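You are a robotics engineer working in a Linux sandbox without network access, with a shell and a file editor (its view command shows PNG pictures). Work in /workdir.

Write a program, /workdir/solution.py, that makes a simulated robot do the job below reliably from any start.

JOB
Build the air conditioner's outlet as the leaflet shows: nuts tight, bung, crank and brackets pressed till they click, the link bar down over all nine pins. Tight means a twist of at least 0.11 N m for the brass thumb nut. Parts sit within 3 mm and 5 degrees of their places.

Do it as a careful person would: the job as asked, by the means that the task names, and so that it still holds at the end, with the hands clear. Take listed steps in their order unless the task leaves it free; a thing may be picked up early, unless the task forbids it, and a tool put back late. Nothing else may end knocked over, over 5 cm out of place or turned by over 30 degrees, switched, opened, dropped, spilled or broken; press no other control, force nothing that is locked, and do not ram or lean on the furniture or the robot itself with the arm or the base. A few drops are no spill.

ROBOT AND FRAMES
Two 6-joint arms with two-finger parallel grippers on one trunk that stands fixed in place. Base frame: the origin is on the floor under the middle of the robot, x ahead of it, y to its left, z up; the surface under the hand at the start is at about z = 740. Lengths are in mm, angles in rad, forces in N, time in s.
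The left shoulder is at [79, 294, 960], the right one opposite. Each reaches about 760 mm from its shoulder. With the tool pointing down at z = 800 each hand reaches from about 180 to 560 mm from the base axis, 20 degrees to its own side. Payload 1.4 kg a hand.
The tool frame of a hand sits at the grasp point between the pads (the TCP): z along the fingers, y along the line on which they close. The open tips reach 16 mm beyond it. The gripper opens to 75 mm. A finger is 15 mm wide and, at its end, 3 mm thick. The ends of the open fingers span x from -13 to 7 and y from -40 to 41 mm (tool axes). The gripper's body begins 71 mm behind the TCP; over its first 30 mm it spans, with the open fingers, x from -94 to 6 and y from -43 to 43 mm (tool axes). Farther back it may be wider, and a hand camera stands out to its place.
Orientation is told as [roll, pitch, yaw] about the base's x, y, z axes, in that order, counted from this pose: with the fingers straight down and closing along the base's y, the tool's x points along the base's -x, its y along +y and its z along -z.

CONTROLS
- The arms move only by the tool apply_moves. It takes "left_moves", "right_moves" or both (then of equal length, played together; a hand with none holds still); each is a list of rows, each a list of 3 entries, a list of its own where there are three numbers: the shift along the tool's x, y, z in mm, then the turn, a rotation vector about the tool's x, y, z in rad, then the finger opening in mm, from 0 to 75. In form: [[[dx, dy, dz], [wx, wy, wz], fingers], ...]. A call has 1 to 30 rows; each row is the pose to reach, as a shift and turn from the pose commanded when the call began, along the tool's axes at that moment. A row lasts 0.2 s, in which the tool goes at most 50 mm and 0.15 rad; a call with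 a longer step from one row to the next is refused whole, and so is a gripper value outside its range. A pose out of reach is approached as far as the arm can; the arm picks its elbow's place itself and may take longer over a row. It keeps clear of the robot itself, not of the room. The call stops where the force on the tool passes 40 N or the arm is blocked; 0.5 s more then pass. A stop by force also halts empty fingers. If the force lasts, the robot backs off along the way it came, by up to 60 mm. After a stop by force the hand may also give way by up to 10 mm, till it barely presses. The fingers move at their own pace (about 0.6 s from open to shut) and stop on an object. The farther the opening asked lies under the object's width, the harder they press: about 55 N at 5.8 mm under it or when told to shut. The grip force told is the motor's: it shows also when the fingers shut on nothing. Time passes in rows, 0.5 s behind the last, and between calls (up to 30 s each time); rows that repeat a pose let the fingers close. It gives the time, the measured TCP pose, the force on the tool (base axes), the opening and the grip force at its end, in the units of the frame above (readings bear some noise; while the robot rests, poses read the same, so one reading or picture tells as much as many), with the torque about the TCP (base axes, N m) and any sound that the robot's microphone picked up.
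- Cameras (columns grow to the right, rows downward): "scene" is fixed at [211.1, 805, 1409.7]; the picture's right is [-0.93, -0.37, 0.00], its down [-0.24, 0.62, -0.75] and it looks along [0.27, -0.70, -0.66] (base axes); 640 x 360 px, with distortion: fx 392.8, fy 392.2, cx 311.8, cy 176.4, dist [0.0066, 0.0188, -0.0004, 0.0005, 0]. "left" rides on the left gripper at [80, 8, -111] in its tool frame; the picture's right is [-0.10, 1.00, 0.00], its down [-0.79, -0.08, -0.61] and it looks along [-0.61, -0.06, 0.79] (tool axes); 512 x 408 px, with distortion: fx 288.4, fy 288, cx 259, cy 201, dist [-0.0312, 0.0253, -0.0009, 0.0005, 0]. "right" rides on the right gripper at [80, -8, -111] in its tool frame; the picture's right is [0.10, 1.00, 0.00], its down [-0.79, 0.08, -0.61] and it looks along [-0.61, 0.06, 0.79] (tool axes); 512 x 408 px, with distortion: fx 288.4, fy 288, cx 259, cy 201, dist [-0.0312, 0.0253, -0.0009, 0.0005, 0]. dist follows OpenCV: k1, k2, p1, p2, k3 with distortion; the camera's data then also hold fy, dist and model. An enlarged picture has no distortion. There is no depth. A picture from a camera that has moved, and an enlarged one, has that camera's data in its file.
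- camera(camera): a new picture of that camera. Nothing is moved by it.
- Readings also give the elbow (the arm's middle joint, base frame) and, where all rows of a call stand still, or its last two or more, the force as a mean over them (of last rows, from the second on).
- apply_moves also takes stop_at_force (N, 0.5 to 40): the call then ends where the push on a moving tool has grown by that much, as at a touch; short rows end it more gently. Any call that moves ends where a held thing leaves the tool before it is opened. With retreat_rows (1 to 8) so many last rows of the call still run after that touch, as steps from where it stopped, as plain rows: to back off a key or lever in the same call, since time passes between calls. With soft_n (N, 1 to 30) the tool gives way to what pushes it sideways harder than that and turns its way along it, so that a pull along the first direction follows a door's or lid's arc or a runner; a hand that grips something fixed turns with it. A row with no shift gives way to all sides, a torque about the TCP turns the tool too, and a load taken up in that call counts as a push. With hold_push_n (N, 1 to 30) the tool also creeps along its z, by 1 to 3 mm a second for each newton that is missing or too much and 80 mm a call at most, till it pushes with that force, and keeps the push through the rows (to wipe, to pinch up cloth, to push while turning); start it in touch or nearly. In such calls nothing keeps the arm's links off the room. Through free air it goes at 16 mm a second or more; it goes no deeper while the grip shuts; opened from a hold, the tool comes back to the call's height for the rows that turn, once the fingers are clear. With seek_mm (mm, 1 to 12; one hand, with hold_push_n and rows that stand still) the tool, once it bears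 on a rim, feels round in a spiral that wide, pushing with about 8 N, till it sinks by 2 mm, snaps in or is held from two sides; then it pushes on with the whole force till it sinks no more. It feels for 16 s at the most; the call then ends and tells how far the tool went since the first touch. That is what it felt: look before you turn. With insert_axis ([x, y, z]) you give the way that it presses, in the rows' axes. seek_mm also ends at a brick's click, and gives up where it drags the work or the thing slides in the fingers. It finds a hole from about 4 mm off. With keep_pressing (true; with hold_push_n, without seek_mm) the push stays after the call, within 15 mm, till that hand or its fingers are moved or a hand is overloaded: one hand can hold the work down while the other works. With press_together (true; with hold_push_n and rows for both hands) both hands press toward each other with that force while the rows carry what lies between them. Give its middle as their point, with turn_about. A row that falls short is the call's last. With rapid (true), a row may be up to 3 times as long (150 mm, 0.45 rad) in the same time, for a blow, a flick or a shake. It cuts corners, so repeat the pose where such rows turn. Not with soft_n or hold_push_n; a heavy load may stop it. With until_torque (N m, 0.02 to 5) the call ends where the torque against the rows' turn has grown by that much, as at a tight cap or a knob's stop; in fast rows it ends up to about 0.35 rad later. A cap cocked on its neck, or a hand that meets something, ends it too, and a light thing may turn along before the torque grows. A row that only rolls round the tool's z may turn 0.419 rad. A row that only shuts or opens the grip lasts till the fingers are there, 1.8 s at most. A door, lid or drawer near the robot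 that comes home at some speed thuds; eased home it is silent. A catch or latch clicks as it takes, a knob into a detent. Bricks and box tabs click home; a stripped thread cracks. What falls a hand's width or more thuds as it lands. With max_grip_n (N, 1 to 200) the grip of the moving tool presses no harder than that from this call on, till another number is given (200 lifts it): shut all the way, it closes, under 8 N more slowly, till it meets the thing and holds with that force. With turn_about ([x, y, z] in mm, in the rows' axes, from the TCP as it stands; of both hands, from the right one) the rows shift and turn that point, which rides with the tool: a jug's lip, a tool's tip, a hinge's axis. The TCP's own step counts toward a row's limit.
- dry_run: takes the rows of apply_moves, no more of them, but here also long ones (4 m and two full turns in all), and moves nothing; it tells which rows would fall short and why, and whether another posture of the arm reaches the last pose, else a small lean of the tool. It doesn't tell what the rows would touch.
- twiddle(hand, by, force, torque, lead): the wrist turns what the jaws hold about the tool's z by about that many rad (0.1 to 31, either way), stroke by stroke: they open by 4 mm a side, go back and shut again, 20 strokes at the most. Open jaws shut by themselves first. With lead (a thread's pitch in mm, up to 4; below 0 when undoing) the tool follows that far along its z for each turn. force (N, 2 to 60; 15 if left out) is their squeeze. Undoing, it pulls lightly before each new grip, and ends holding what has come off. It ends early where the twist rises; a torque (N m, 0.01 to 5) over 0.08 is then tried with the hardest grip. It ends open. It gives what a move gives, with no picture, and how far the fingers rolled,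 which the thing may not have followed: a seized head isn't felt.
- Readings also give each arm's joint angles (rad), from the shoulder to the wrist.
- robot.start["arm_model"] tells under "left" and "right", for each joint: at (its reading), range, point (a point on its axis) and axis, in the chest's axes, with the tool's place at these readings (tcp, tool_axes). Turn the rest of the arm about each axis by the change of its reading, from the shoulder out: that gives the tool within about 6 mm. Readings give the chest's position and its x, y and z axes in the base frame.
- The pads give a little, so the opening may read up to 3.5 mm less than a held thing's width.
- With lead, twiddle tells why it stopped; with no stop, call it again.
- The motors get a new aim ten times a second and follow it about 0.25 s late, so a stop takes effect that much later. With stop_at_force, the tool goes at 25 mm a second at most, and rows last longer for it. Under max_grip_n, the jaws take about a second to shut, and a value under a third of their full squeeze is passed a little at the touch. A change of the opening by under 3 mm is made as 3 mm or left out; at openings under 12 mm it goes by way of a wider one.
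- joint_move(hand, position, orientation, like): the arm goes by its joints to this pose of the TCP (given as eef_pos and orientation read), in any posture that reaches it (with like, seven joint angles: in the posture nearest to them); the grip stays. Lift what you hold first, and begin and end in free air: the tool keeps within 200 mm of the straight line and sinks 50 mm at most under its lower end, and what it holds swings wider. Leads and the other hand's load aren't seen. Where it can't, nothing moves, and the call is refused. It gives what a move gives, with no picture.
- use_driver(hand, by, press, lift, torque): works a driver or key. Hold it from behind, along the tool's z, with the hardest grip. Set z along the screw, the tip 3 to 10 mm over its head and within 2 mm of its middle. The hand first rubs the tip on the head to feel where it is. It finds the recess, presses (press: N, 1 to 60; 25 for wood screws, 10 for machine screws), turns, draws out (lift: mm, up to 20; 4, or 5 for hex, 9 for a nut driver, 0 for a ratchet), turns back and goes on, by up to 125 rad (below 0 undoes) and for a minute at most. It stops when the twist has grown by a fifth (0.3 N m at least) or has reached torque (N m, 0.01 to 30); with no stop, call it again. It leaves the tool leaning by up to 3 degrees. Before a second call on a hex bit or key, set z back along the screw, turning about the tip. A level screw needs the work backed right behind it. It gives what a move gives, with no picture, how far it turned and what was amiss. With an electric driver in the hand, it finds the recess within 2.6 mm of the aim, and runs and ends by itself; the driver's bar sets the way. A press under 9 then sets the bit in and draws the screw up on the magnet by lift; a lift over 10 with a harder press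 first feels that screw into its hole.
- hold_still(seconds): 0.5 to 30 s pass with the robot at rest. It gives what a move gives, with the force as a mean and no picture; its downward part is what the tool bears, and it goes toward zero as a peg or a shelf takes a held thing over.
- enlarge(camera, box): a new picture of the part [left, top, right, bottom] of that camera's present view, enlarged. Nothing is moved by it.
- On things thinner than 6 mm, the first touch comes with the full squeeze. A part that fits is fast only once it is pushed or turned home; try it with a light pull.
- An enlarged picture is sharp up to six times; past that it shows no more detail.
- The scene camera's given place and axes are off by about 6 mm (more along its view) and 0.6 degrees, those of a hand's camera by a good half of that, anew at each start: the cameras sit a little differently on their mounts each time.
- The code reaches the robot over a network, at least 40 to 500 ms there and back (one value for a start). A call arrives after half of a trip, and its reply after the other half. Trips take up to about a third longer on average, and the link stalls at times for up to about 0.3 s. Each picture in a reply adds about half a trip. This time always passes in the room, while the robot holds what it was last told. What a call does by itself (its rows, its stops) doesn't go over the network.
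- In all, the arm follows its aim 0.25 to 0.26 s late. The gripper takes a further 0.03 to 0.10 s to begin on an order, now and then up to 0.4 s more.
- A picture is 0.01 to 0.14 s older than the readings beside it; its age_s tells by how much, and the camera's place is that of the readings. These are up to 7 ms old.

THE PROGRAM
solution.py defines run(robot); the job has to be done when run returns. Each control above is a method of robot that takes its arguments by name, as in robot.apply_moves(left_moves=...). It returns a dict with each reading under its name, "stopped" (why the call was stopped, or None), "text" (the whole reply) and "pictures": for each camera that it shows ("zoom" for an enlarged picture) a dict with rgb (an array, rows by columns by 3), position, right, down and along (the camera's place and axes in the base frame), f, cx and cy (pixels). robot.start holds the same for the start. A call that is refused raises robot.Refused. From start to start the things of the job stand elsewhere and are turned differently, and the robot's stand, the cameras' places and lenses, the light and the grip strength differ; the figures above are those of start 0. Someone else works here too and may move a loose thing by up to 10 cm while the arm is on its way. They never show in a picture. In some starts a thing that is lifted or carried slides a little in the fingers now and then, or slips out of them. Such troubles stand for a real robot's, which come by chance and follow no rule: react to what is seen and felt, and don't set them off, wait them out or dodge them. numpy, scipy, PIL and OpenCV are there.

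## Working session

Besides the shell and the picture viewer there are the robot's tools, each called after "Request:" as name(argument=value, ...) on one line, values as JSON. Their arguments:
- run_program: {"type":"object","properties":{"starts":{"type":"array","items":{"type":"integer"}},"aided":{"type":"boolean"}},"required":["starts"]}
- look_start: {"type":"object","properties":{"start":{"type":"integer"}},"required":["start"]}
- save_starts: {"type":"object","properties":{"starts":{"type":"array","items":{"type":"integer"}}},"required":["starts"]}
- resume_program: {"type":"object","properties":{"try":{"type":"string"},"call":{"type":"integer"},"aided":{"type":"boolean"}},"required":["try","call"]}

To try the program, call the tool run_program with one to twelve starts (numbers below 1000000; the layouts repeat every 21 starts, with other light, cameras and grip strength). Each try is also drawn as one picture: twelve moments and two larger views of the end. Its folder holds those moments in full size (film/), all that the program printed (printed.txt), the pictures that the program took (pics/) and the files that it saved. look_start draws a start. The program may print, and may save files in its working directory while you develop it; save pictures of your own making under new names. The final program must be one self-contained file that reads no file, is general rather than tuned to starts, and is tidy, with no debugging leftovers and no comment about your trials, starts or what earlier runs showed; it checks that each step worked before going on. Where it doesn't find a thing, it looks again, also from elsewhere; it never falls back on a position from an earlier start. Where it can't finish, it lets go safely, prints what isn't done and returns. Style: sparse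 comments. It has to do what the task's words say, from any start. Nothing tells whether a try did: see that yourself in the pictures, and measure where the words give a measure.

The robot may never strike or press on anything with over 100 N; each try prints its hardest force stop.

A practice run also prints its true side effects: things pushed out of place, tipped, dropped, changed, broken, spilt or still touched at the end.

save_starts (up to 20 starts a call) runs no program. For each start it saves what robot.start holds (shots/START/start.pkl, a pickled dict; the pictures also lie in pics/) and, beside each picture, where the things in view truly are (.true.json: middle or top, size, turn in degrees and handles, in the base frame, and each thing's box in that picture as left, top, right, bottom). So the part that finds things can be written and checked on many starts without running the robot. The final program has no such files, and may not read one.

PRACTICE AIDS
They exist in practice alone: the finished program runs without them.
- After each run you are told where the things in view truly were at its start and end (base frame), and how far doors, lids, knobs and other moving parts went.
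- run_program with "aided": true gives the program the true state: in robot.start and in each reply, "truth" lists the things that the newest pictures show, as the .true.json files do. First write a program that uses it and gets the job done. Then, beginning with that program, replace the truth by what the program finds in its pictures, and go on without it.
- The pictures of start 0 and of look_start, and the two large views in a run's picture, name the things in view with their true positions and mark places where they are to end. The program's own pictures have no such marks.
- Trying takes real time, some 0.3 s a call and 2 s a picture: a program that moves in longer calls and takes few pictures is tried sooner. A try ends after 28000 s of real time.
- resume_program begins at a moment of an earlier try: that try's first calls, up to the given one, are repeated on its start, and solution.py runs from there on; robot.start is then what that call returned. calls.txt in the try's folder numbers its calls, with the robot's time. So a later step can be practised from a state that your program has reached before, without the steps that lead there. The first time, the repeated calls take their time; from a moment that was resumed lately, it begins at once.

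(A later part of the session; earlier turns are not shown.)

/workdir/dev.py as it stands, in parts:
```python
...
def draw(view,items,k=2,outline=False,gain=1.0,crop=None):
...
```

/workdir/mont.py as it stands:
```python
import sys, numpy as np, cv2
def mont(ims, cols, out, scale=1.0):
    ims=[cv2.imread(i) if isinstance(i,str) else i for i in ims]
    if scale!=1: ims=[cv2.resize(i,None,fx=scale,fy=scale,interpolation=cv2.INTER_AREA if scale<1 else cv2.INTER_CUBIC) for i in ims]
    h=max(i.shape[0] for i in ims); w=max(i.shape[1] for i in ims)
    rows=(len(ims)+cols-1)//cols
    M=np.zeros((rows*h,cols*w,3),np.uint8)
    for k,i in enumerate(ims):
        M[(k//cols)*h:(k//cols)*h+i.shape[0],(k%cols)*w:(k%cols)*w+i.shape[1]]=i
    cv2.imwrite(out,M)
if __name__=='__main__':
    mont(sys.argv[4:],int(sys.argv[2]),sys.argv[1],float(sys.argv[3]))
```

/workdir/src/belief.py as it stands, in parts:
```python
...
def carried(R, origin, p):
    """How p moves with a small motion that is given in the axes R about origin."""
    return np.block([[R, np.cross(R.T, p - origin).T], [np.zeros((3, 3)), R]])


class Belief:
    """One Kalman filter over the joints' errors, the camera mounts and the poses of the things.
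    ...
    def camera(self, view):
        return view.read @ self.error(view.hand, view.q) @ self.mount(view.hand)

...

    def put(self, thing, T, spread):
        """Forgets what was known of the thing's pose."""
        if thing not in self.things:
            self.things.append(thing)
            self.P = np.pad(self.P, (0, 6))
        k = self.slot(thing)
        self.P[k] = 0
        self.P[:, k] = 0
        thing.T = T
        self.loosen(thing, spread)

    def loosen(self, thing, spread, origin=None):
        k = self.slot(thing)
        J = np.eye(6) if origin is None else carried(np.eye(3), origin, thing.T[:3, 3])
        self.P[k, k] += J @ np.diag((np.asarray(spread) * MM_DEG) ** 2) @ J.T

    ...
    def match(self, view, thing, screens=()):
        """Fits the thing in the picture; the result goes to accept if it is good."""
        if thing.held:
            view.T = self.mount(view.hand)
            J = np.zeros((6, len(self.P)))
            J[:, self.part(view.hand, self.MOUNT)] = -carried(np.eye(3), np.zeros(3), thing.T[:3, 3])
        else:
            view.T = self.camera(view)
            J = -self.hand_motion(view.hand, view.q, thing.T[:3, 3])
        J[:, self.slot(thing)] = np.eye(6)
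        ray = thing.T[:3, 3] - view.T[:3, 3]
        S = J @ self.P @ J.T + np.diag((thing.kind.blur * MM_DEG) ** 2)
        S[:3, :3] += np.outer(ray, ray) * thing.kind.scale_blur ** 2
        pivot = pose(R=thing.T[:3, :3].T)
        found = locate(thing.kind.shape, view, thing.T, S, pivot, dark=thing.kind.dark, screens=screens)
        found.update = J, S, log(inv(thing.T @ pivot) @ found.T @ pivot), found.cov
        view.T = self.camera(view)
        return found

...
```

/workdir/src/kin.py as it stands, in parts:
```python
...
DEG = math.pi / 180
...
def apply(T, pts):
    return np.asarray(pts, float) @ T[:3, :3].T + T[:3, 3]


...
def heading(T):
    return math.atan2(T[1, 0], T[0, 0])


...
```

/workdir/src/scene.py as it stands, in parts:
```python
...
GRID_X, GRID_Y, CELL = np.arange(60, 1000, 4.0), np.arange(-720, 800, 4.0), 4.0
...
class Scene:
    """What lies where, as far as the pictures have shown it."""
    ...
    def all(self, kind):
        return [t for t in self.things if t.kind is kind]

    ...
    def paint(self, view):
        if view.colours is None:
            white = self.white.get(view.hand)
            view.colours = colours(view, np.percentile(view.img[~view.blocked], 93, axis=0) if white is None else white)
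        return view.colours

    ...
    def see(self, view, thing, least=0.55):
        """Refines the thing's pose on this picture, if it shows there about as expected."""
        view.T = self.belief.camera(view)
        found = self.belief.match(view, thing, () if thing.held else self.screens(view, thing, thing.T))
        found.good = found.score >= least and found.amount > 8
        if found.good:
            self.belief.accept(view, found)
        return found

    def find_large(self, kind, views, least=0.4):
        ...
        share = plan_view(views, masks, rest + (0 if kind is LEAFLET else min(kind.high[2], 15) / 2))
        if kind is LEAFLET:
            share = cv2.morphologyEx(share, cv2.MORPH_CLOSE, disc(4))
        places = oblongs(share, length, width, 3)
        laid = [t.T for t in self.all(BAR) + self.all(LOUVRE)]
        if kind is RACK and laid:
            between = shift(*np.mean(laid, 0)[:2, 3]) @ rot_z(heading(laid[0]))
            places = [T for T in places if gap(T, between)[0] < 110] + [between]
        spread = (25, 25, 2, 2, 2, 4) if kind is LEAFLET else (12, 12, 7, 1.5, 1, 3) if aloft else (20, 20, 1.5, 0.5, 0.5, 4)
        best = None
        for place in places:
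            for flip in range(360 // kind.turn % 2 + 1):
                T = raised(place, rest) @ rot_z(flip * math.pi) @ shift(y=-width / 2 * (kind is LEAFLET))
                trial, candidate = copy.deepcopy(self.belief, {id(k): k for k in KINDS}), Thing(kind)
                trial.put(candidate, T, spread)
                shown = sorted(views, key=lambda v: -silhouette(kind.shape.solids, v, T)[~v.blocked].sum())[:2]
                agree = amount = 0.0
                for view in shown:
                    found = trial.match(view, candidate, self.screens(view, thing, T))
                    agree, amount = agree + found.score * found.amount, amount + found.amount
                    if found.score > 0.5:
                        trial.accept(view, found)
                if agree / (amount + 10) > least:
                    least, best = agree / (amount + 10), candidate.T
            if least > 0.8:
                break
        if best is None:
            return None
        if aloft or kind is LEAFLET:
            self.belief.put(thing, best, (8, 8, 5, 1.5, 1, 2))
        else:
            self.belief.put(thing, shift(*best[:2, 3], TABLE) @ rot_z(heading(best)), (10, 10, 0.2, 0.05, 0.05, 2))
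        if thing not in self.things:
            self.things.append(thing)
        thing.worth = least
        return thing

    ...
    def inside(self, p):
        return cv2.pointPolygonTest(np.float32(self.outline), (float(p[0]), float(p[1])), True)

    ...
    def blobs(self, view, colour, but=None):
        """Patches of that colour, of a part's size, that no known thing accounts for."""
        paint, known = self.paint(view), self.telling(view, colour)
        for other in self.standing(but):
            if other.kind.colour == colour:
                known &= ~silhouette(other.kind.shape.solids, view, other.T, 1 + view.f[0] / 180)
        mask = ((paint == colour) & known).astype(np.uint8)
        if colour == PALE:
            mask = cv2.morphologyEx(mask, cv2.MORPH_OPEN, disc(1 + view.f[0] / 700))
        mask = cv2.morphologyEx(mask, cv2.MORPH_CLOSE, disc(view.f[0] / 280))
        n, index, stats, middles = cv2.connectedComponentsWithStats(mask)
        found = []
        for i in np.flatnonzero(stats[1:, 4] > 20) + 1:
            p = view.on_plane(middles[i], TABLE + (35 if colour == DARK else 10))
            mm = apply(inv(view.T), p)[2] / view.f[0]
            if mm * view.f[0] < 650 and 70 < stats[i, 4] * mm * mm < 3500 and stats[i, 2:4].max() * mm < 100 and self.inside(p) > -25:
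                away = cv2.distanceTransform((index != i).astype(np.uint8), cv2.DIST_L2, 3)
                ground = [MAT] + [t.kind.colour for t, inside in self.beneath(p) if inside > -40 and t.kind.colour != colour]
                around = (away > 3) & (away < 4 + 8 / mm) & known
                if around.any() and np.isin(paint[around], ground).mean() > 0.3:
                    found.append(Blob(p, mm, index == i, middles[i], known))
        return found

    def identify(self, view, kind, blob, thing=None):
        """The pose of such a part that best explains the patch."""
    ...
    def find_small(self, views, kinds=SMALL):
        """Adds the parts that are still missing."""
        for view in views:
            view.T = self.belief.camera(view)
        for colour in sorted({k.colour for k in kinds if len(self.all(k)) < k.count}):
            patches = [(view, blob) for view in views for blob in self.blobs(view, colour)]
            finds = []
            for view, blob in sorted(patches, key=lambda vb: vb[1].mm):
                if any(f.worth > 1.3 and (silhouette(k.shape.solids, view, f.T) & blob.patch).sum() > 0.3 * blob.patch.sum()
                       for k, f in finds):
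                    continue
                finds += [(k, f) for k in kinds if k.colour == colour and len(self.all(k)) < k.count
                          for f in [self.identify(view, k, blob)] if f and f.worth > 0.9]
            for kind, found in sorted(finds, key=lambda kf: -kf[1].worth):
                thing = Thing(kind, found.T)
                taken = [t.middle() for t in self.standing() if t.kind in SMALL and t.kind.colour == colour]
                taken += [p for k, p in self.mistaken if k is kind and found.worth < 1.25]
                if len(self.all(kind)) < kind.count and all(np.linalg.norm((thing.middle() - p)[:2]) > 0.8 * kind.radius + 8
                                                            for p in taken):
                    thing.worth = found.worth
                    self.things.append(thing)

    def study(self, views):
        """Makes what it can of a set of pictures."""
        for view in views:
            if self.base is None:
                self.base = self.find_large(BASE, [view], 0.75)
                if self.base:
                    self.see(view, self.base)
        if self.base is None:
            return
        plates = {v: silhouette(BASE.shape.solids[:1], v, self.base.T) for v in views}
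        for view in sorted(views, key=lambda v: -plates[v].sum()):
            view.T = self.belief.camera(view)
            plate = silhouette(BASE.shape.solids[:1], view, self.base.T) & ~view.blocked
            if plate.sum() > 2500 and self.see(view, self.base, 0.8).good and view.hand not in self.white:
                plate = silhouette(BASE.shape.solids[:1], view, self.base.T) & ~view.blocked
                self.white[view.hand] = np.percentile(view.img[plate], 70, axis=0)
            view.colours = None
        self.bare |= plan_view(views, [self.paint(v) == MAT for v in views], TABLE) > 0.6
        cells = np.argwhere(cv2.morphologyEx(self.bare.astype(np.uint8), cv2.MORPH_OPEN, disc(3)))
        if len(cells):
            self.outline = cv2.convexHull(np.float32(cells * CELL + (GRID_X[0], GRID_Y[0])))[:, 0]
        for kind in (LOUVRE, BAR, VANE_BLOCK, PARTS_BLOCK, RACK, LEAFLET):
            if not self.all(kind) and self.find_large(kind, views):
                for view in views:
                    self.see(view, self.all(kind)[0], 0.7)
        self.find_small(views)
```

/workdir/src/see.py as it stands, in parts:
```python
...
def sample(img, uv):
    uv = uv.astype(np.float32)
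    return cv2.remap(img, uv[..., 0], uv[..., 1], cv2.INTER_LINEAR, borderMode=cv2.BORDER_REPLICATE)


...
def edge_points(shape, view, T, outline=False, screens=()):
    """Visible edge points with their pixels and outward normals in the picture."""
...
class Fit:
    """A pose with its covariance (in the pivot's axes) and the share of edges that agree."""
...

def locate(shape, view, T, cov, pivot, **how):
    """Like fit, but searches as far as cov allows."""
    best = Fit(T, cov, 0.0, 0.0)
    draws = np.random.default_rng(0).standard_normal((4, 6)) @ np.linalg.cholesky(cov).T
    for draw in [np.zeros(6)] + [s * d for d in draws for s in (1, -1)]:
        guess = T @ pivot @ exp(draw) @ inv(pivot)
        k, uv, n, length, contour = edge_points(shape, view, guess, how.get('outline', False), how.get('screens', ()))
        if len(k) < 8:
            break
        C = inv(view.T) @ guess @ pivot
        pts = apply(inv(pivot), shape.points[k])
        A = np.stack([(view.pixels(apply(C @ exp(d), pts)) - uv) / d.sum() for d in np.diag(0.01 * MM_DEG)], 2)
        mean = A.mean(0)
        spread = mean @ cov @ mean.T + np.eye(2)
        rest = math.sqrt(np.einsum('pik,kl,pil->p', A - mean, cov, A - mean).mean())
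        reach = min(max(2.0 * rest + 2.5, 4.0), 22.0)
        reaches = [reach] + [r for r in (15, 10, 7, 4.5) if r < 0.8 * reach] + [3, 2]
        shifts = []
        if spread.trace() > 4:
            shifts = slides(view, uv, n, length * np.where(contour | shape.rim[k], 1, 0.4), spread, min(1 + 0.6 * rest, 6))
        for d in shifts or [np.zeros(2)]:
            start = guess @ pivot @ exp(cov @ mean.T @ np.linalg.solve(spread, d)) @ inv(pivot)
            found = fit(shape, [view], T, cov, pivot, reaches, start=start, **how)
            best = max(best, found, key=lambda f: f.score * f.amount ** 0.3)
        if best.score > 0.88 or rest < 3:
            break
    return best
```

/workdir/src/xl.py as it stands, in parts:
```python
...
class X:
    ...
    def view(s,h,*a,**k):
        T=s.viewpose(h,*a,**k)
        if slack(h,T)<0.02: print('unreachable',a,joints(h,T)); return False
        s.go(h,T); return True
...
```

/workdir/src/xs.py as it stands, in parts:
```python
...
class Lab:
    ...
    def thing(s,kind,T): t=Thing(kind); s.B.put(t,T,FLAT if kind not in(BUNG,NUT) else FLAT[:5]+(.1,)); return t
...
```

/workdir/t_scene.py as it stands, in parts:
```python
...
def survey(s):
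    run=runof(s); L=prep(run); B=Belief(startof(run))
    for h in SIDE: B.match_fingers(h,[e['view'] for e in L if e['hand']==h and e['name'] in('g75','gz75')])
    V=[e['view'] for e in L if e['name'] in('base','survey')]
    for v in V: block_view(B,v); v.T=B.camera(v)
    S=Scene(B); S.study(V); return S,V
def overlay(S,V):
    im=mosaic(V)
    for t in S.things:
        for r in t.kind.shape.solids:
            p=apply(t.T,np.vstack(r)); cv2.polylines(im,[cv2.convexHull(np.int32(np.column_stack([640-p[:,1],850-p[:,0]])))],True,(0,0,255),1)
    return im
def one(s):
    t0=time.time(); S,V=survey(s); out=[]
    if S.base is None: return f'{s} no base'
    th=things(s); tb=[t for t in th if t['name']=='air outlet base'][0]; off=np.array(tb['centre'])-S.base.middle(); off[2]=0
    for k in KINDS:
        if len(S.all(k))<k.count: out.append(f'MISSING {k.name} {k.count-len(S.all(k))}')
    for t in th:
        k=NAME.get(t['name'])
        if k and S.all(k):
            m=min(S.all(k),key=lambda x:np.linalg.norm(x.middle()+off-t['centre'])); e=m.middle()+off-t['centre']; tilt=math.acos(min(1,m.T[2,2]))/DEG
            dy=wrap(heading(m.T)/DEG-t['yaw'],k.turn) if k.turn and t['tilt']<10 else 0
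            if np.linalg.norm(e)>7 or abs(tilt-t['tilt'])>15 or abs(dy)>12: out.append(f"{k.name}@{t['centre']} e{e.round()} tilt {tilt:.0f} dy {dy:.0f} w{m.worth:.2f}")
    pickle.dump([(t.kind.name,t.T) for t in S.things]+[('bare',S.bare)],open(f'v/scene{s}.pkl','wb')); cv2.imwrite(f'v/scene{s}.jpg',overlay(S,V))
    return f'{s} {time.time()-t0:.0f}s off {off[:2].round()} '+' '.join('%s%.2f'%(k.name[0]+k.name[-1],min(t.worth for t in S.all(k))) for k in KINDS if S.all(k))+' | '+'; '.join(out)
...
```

View /workdir/v/a.png

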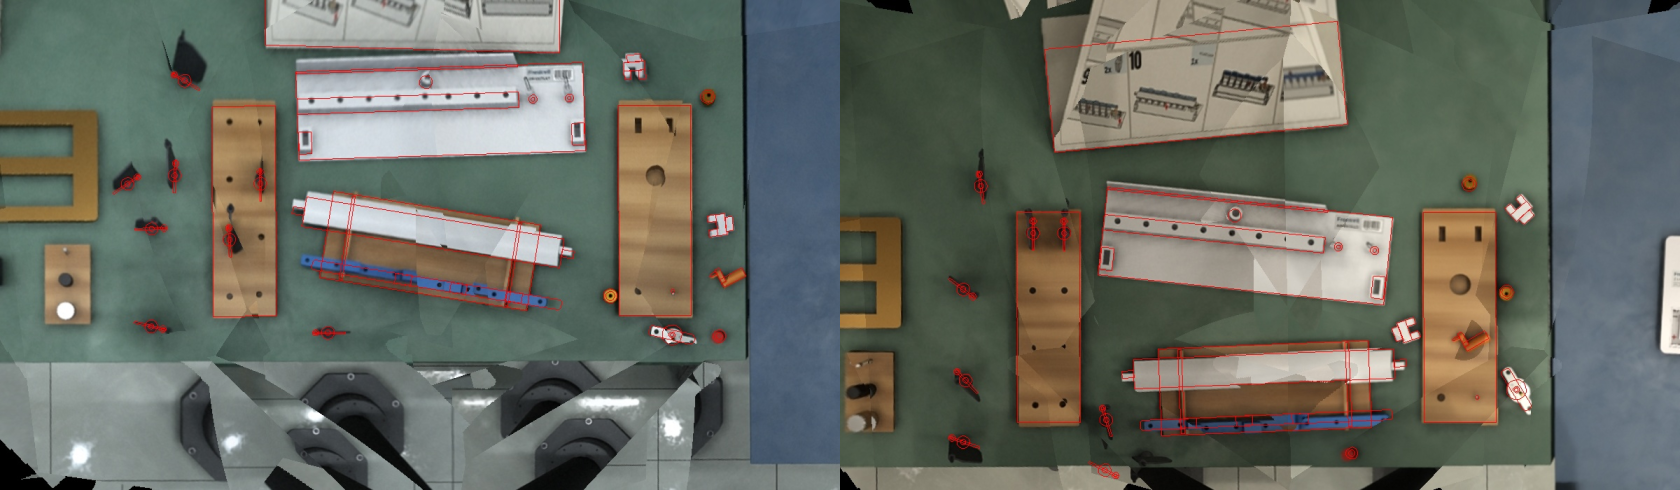

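```bash
cd /workdir && cat > /tmp/t3.py <<'E'
import sys; sys.path.insert(0,'/workdir')
from t_scene import *
Scene.find_small=lambda *a:None
old=Belief.match; ims=[]
def match(self,view,thing,screens=()):
    T=thing.T; f=old(self,view,thing,screens)
    if thing.kind is K and self is not getattr(match,'B',None):
        print(view.hand,view.read[:3,3].round(),'from',T[:3,3],'%.0f'%(heading(T)/DEG),'to',f.T[:3,3],'%.2f/%d'%(f.score,f.amount))
        if len(ims)<4: ims.append(draw(view,[(K.shape,f.T)],1))
    return f
Belief.match=match
for s,K in ((2,BAR),(18,LOUVRE)):
    print(s); survey(s); mont(ims,4,f'v/{"a" if s==2 else "b"}.png'); ims=[]
mont(['v/a.png','v/b.png'],1,'v/a.png')
E
OMP_NUM_THREADS=1 python /tmp/t3.py | awk 'NF<2{c=0} c++<11'
```

```text
2
left [400. 150. 980.] from [448.  36. 755.] 80 to [430.71  25.4  759.53] 0.67/149
right [ 398. -150.  981.] from [431.47  25.87 759.47] 80 to [431.8   25.34 758.69] 0.68/130
left [400. 150. 980.] from [448.  36. 755.] -100 to [435.77  33.13 752.2 ] 0.70/156
right [ 398. -150.  981.] from [436.29  33.26 752.2 ] -99 to [435.9   33.63 753.11] 0.60/125
left [400. 150. 980.] from [431.75  25.36 758.77] 80 to [429.54  27.44 761.93] 0.69/150
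left [311. 240. 990.] from [431.75  25.36 758.77] 80 to [441.52  15.9  762.25] 0.67/57
left [400. 169. 990.] from [431.75  25.36 758.77] 80 to [444.09  14.34 759.52] 0.86/85
left [ 480.   40. 1000.] from [442.98  15.3  759.55] 81 to [442.25  16.03 760.55] 0.69/69
left [ 450.  250. 1000.] from [442.98  15.3  759.55] 81 to [442.63  15.46 759.88] 0.87/84
left [ 420.  440. 1010.] from [442.81  15.5  759.91] 81 to [442.81  15.5  759.91] 0.00/0
18
left [396. 150. 981.] from [340. 100. 755.] 90 to [375.91 106.89 792.33] 0.89/121
left [449. 249. 999.] from [374.22 106.6  792.17] 90 to [374.23 106.49 792.08] 0.11/85
left [398. 169. 990.] from [644. 140. 755.] 90 to [647.54 140.09 756.27] 0.74/75
left [449. 249. 999.] from [647.4  140.   756.26] 92 to [646.84 159.29 756.56] 0.67/100
left [ 480.   41. 1000.] from [836. 224. 755.] 90 to [810.27 223.21 744.14] 0.62/68
left [449. 249. 999.] from [811.59 223.   744.29] 88 to [811.66 222.99 744.28] 0.40/58
left [396. 150. 981.] from [647.14 157.96 756.62] 92 to [644.02 156.81 755.71] 0.71/77
left [312. 239. 989.] from [644.33 156.9  755.71] 92 to [645.89 158.97 754.16] 0.61/33
left [398. 169. 990.] from [644.33 156.9  755.71] 92 to [653.35 161.44 746.92] 0.72/75
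left [ 480.   41. 1000.] from [652.4  160.99 746.88] 92 to [652.63 160.98 746.89] 0.64/61
```

View /workdir/v/a.png

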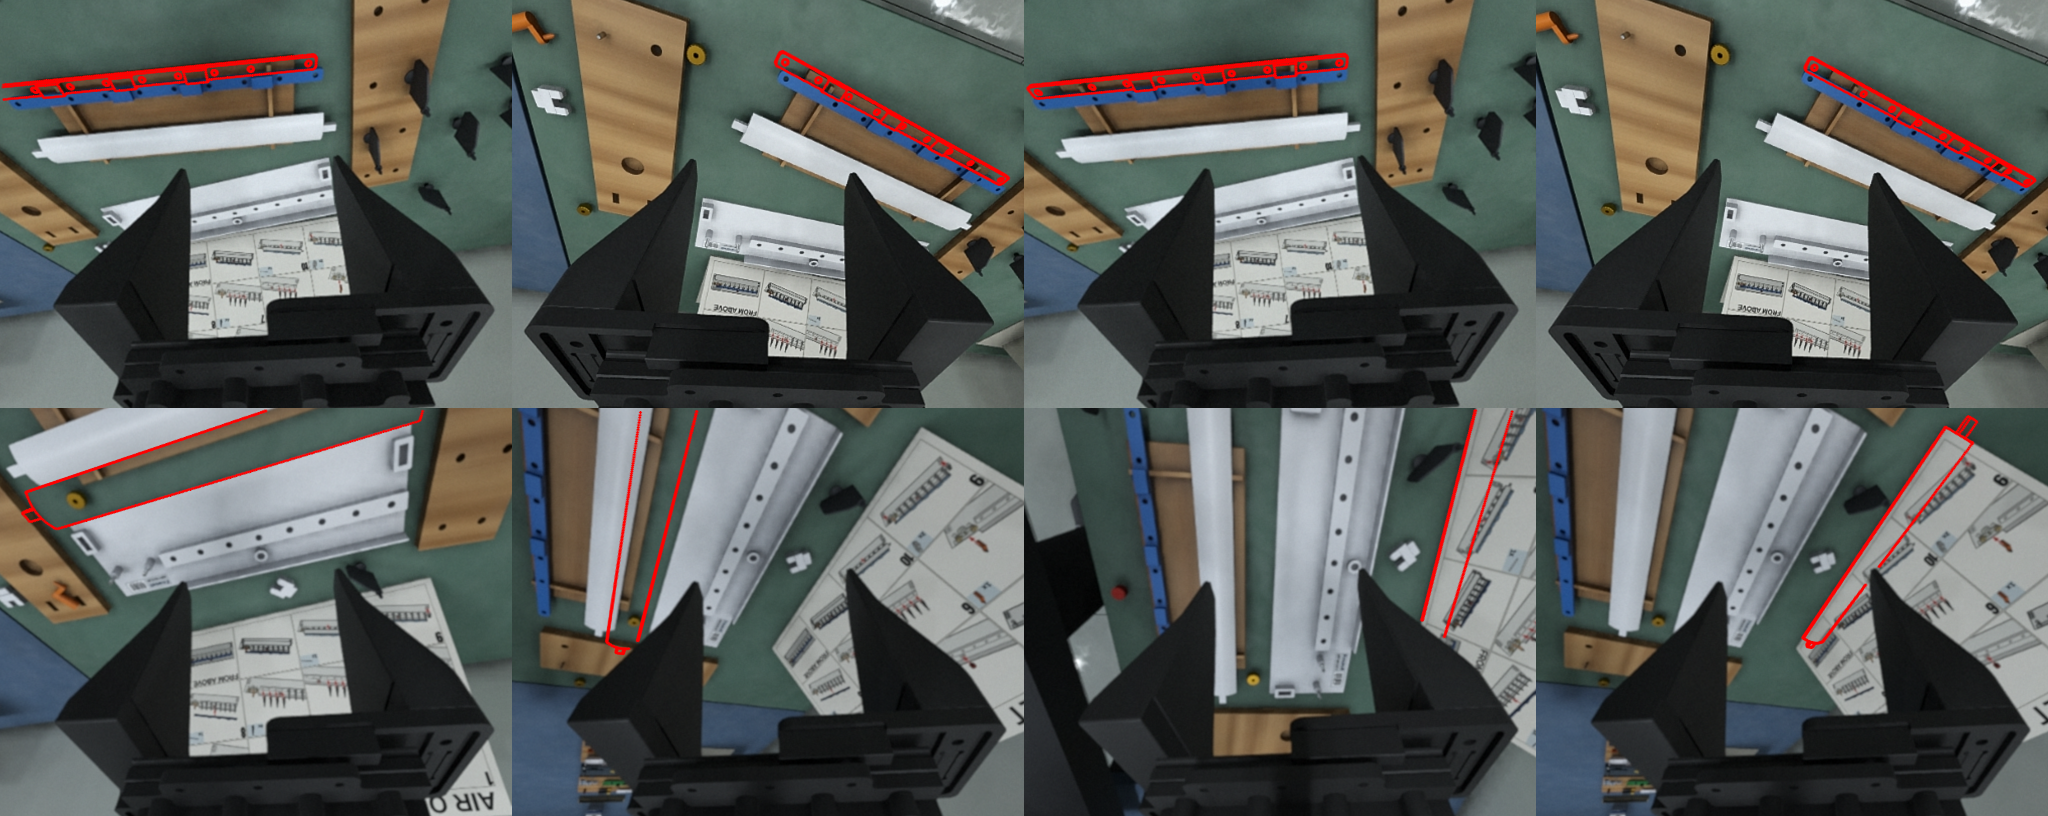

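```bash
cd /workdir && python - <<'E'
s=open('src/see.py').read()
s=s.replace("def locate(shape, view, T, cov, pivot, **how):\n    \"\"\"Like fit, but searches as far as cov allows.\"\"\"\n    best = Fit(T, cov, 0.0, 0.0)\n",
'''def locate(shape, view, T, cov, pivot, tint=None, **how):
    """Like fit, but searches as far as cov allows; tint marks the pixels of the shape's colour."""
    def edges(T):
        return edge_points(shape, view, T, how.get('outline', False), how.get('screens', ()))

    def worth(found):
        share = 1.0
        if tint is not None:
            k, uv, n, length, contour = edges(found.T)
            if contour.any():
                inner = (uv - 2.5 * n)[None, contour]
                share = 0.5 + 0.5 * np.average(sample(tint.astype(np.float32), inner)[0], weights=length[contour] + 1e-6)
        return found.score * found.amount ** 0.3 * share

    best, most = Fit(T, cov, 0.0, 0.0), 0.0
''')
s=s.replace("k, uv, n, length, contour = edge_points(shape, view, guess, how.get('outline', False), how.get('screens', ()))","k, uv, n, length, contour = edges(guess)")
s=s.replace("for d in shifts or [np.zeros(2)]:","for d in shifts + [np.zeros(2)] * all(np.hypot(*d) > 3 for d in shifts):")
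s=s.replace("""            best = max(best, found, key=lambda f: f.score * f.amount ** 0.3)
""","""            found.worth = worth(found)
            if found.worth > most:
                best, most = found, found.worth
""")
open('src/see.py','w').write(s)
s=open('src/belief.py').read()
s=s.replace("def put(self, thing, T, spread):","def put(self, thing, T, spread, axes=None):").replace("        self.loosen(thing, spread)\n","        self.loosen(thing, spread, axes=axes)\n")
s=s.replace("def loosen(self, thing, spread, origin=None):","def loosen(self, thing, spread, origin=None, axes=None):")
s=s.replace("J = np.eye(6) if origin is None else carried(np.eye(3), origin, thing.T[:3, 3])","p = thing.T[:3, 3]\n        J = carried(np.eye(3) if axes is None else axes[:3, :3], p if origin is None else origin, p)")
s=s.replace("found = locate(thing.kind.shape, view, thing.T, S, pivot, dark=thing.kind.dark, screens=screens)","tint = None if view.colours is None else view.colours == thing.kind.colour\n        found = locate(thing.kind.shape, view, thing.T, S, pivot, tint, dark=thing.kind.dark, screens=screens)")
open('src/belief.py','w').write(s)
s=open('src/scene.py').read()
s=s.replace("(12, 12, 7, 1.5, 1, 3) if aloft","(14, 4, 5, 1.5, 1, 2) if aloft").replace("trial.put(candidate, T, spread)","trial.put(candidate, T, spread, T)").replace("self.belief.put(thing, best, (8, 8, 5, 1.5, 1, 2))","self.belief.put(thing, best, (6, 4, 4, 1.5, 1, 1.5), best)")
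s=s.replace("""        view.T = self.belief.camera(view)
        found = self.belief.match(view, thing, ()""","""        view.T = self.belief.camera(view)
        self.paint(view)
        found = self.belief.match(view, thing, ()""")
s=s.replace("and self.inside(p) > -25:","and self.inside(p) > -20:")
s=s.replace("""                    thing.worth = found.worth
""","""                    thing.worth = found.worth
""").replace("for f in [self.identify(view, k, blob)] if f and f.worth > 0.9]","for f in [self.identify(view, k, blob)] if f and f.worth > 0.9 and self.inside(f.T[:3, 3]) > -8]")
open('src/scene.py','w').write(s)
E
OMP_NUM_THREADS=1 python t_scene.py | sed 's/ bg.* rk/ rk/'
```

```text
0 22s off [2. 3.] rk0.90 vk0.81 pk0.96 lr0.89 le0.95 | 
1 25s off [ 2. -3.] rk0.73 vk0.85 pk0.90 lr0.90 le0.94 | motor@[591.0, -148.0, 755.0] e[0. 0. 0.] tilt 0 dy 180 w1.42
2 55s off [-0.  0.] rk0.87 vk0.86 pk0.85 lr0.76 le0.90 | bracket@[753.0, -269.0, 746.0] e[-224. -122.   -0.] tilt 90 dy 0 w1.43
3 23s off [ 1. -0.] rk0.88 vk0.86 pk0.96 lr0.87 le0.93 | nut@[507.0, -401.0, 749.0] e[-2.  1. -2.] tilt 0 dy 0 w1.23; bracket@[782.0, -372.0, 746.0] e[-302.  -70.   -0.] tilt 90 dy 0 w1.34
4 28s off [-1.  1.] rk0.88 vk0.82 pk0.85 lr0.93 le0.94 | vane@[338.0, 255.0, 778.0] e[ 3. -1. 10.] tilt 1 dy -0 w1.14
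5 25s off [ 2. -2.] rk0.81 vk0.79 pk0.95 lr0.88 le0.91 | vane@[201.0, 201.0, 774.0] e[-19.  61.  -0.] tilt 0 dy 153 w1.19; motor@[296.0, -328.0, 755.0] e[-0.  0.  1.] tilt 0 dy -180 w1.49
6 23s off [ 1. -2.] rk0.83 vk0.94 pk0.93 lr0.83 le0.93 | 
7 26s off [-1. -0.] rk0.86 vk0.79 pk0.93 lr0.86 le0.93 | nut@[435.0, -279.0, 749.0] e[ 1. -1. -2.] tilt 0 dy 0 w1.32
8 24s off [2. 1.] rk0.64 vk0.87 pk0.94 lr0.78 le0.93 | bracket@[240.0, -349.0, 746.0] e[ 2. -1.  9.] tilt 91 dy 0 w1.27
9 25s off [0. 3.] rk0.89 vk0.77 pk0.87 lr0.88 le0.93 | 
10 26s off [3. 0.] rk0.85 vk0.89 pk0.77 lr0.89 le0.91 | nut@[242.0, -399.0, 762.0] e[-13.  -6. -15.] tilt 0 dy 0 w1.44
11 26s off [-1. -1.] rk0.78 vk0.77 pk0.96 lr0.85 le0.91 | motor@[219.0, -309.0, 755.0] e[ 2. -0.  0.] tilt 0 dy -180 w1.46
12 24s off [-1. -4.] rk0.94 vk0.89 pk0.90 lr0.90 le0.93 | nut@[542.0, -150.0, 762.0] e[  9.   4. -15.] tilt 0 dy 0 w1.38
13 23s off [-2.  8.] rk0.90 vk0.92 pk0.94 lr0.90 le0.95 | motor@[716.0, -298.0, 755.0] e[-360.  971.    1.] tilt 0 dy 24 w1.26
14 23s off [-1.  2.] rk0.91 vk0.82 pk0.84 lr0.86 le0.95 | 
15 23s off [-1.  3.] rk0.81 vk0.89 pk0.85 lr0.93 le0.93 | 
16 24s off [0. 1.] rk0.89 vk0.79 pk0.96 lr0.86 le0.95 | 
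17 21s off [  4. -12.] rk0.93 vk0.92 pk0.88 lr0.93 le0.92 | motor@[489.0, -269.0, 755.0] e[ 5. -1.  0.] tilt 0 dy -179 w1.54; nut@[424.0, -236.0, 762.0] e[ 12.  -6. -12.] tilt 90 dy 0 w1.46
18 28s off [ 0. -0.] rk0.70 vk0.78 pk0.89 lr0.79 le0.93 | 
19 20s off [-1. -2.] rk0.89 vk0.81 pk0.95 lr0.88 le0.95 | motor@[398.0, -364.0, 755.0] e[1. 1. 0.] tilt 0 dy -180 w1.48; bung@[497.0, -248.0, 752.0] e[ 2. -2.  1.] tilt 0 dy 0 w1.47
```

```bash
cd /workdir && python - <<'E'
s=open('src/scene.py').read()
s=s.replace("self.outline = cv2.convexHull(np.float32(cells * CELL + (GRID_X[0], GRID_Y[0])))[:, 0]","self.outline = cv2.boxPoints(cv2.minAreaRect(np.float32(cells * CELL + (GRID_X[0], GRID_Y[0]))))")
open('src/scene.py','w').write(s)
s=open('t_scene.py').read()
s=s.replace("[('bare',S.bare)]","[('bare',S.bare),('outline',S.outline)]").replace("    return im\ndef one","    cv2.polylines(im,[np.int32(np.column_stack([640-S.outline[:,1],850-S.outline[:,0]]))],True,(0,255,255),1)\n    return im\ndef one")
open('t_scene.py','w').write(s)
E
OMP_NUM_THREADS=1 python t_scene.py 2 3 13 5| sed 's/ bg.* rk/ rk/'; python mont.py v/a.png 2 0.6 v/scene2.jpg v/scene3.jpg v/scene13.jpg v/scene5.jpg
```

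```text
2 53s off [-0.  0.] rk0.87 vk0.86 pk0.85 lr0.76 le0.90 | bracket@[753.0, -269.0, 746.0] e[-224. -122.   -0.] tilt 90 dy 0 w1.43
3 25s off [ 1. -0.] rk0.88 vk0.86 pk0.96 lr0.87 le0.93 | nut@[507.0, -401.0, 749.0] e[-2.  1. -2.] tilt 0 dy 0 w1.23; bracket@[782.0, -372.0, 746.0] e[-302.  -70.   -0.] tilt 90 dy 0 w1.34
13 22s off [-2.  8.] rk0.90 vk0.92 pk0.94 lr0.90 le0.95 | motor@[716.0, -298.0, 755.0] e[ 2. -1. -0.] tilt 0 dy 179 w1.23
5 25s off [ 2. -2.] rk0.81 vk0.79 pk0.95 lr0.88 le0.91 | vane@[201.0, 201.0, 774.0] e[-19.  61.  -0.] tilt 0 dy 153 w1.19; motor@[296.0, -328.0, 755.0] e[-0.  0.  1.] tilt 0 dy -180 w1.49
```

View /workdir/v/a.png

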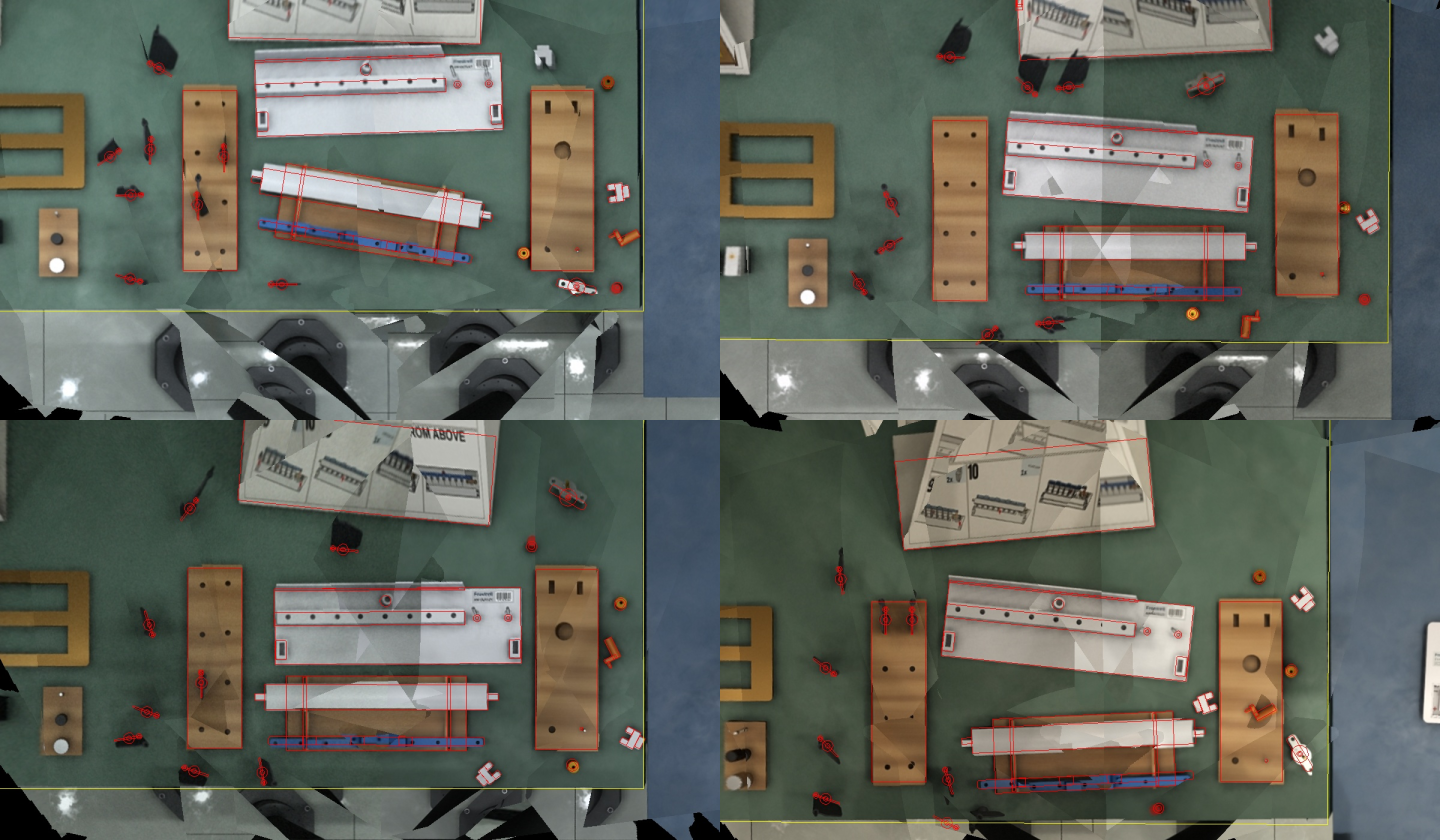

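```bash
cd /workdir && cat > /tmp/t4.py <<'E'
import sys; sys.path.insert(0,'/workdir')
from t_scene import *
old=Scene.identify
def ident(self,view,kind,blob,thing=None):
    f=old(self,view,kind,blob,thing)
    if f and kind.name==K and f.worth>.85: print(view.hand,view.read[:3,3].round(),'mm %.2f'%blob.mm,apply(f.T,kind.middle).round(),'w%.2f s%.2f'%(f.worth,f.score),f.T[2,:3])
    return f
Scene.identify=ident
K=sys.argv[1]
for s in sys.argv[2:]: print(s); survey(int(s))
E
(OMP_NUM_THREADS=1 python /tmp/t4.py bracket 2 3 > /tmp/o1 &  OMP_NUM_THREADS=1 python /tmp/t4.py vane 5 > /tmp/o2; wait); cat /tmp/o1 /tmp/o2
```

```text
2
right [ 370. -320.  979.] mm 1.07 [ 372. -323.  746.] w0.86 s0.58 [1. 0. 0.]
right [ 370. -320.  979.] mm 1.11 [ 530. -390.  746.] w1.25 s0.64 [ 1.  0. -0.]
right [ 398. -150.  981.] mm 1.16 [ 531. -391.  745.] w1.26 s0.73 [1.   0.   0.01]
right [ 310. -240.  990.] mm 1.18 [ 531. -391.  746.] w1.26 s0.71 [ 1.  0. -0.]
right [ 462. -390.  991.] mm 1.19 [ 529. -391.  746.] w1.43 s0.84 [ 1.    0.01 -0.  ]
right [ 449. -251.  998.] mm 1.39 [ 755. -268.  746.] w1.28 s0.71 [ 1.  0. -0.]
right [ 421. -439. 1010.] mm 1.50 [ 755. -267.  745.] w1.23 s0.68 [ 1. -0.  0.]
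right [ 310. -240.  990.] mm 1.61 [ 741. -278.  755.] w1.05 s0.80 [ 0.  1. -0.]
left [460. 391. 990.] mm 1.68 [467. 669. 746.] w1.00 s0.59 [ 1. -0.  0.]
left [ 450.  250. 1000.] mm 1.87 [907. 253. 758.] w1.29 s0.76 [-0.01  0.    1.  ]
left [ 420.  440. 1010.] mm 1.88 [934. 248. 755.] w0.88 s0.43 [0. 1. 0.]
left [ 480.   40. 1000.] mm 2.09 [ 756. -273.  745.] w1.26 s0.70 [ 1. -0.  0.]
3
right [ 310. -240.  992.] mm 1.12 [ 274. -231.  758.] w0.90 s0.65 [ 0. -0. -1.]
right [ 310. -240.  992.] mm 1.14 [ 480. -441.  746.] w1.34 s0.75 [ 1.    0.01 -0.  ]
right [ 480.  -38. 1001.] mm 1.29 [ 713. -176.  746.] w0.85 s0.69 [ 1. -0.  0.]
right [ 452. -247.  998.] mm 1.35 [ 781. -373.  746.] w1.24 s0.60 [ 1.    0.01 -0.  ]
right [ 420. -438. 1011.] mm 1.58 [ 778. -374.  746.] w1.29 s0.65 [ 1.  0. -0.]
left [459. 391. 992.] mm 1.59 [418. 609. 755.] w0.99 s0.60 [-0.  1. -0.]
right [ 310. -240.  992.] mm 1.69 [ 779. -373.  746.] w1.27 s0.63 [ 1.  0. -0.]
left [370. 321. 980.] mm 1.73 [407. 612. 758.] w1.20 s0.65 [0. 0. 1.]
right [ 452. -247.  998.] mm 1.76 [ 910. -268.  755.] w1.23 s0.63 [-0.01  1.   -0.  ]
right [ 401. -148.  980.] mm 1.84 [ 781. -375.  745.] w1.21 s0.61 [1. 0. 0.]
left [478.  40. 999.] mm 1.87 [ 703. -171.  757.] w1.00 s0.73 [-0.  0. -1.]
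left [399. 149. 980.] mm 2.14 [848. 142. 758.] w1.30 s0.88 [ 0.  0. -1.]
5
left [460. 392. 991.] mm 0.98 [513. 320. 788.] w1.11 s0.71 [-0.01  0.01  1.  ]
left [370. 320. 980.] mm 1.01 [515. 365. 778.] w1.27 s0.68 [ 0. -0.  1.]
left [460. 392. 991.] mm 1.06 [513. 362. 788.] w1.16 s0.81 [-0.01  0.01  1.  ]
left [370. 320. 980.] mm 1.12 [583. 439. 774.] w1.43 s0.84 [-0.   -0.01  1.  ]
left [401. 150. 981.] mm 1.15 [516. 364. 779.] w1.34 s0.69 [ 0.01 -0.    1.  ]
left [ 420.  440. 1009.] mm 1.16 [218. 462. 774.] w1.47 s0.89 [-0.01 -0.    1.  ]
left [401. 150. 981.] mm 1.17 [515. 320. 779.] w1.32 s0.72 [ 0.01 -0.    1.  ]
left [ 420.  440. 1009.] mm 1.19 [306. 460. 773.] w1.33 s0.79 [ 0.   -0.01  1.  ]
left [ 420.  440. 1009.] mm 1.23 [438. 465. 773.] w1.34 s0.84 [0. 0. 1.]
left [ 420.  440. 1009.] mm 1.34 [179. 263. 774.] w1.19 s0.42 [-0.  0.  1.]
right [ 420. -439. 1010.] mm 1.35 [ 180. -257.  773.] w1.17 s0.44 [-0. -0.  1.]
right [ 310. -239.  990.] mm 1.75 [249. 259. 775.] w1.43 s0.92 [0. 0. 1.]
left [370. 320. 980.] mm 1.77 [314. 687. 752.] w0.95 s0.63 [ 0.99 -0.05  0.12]
```

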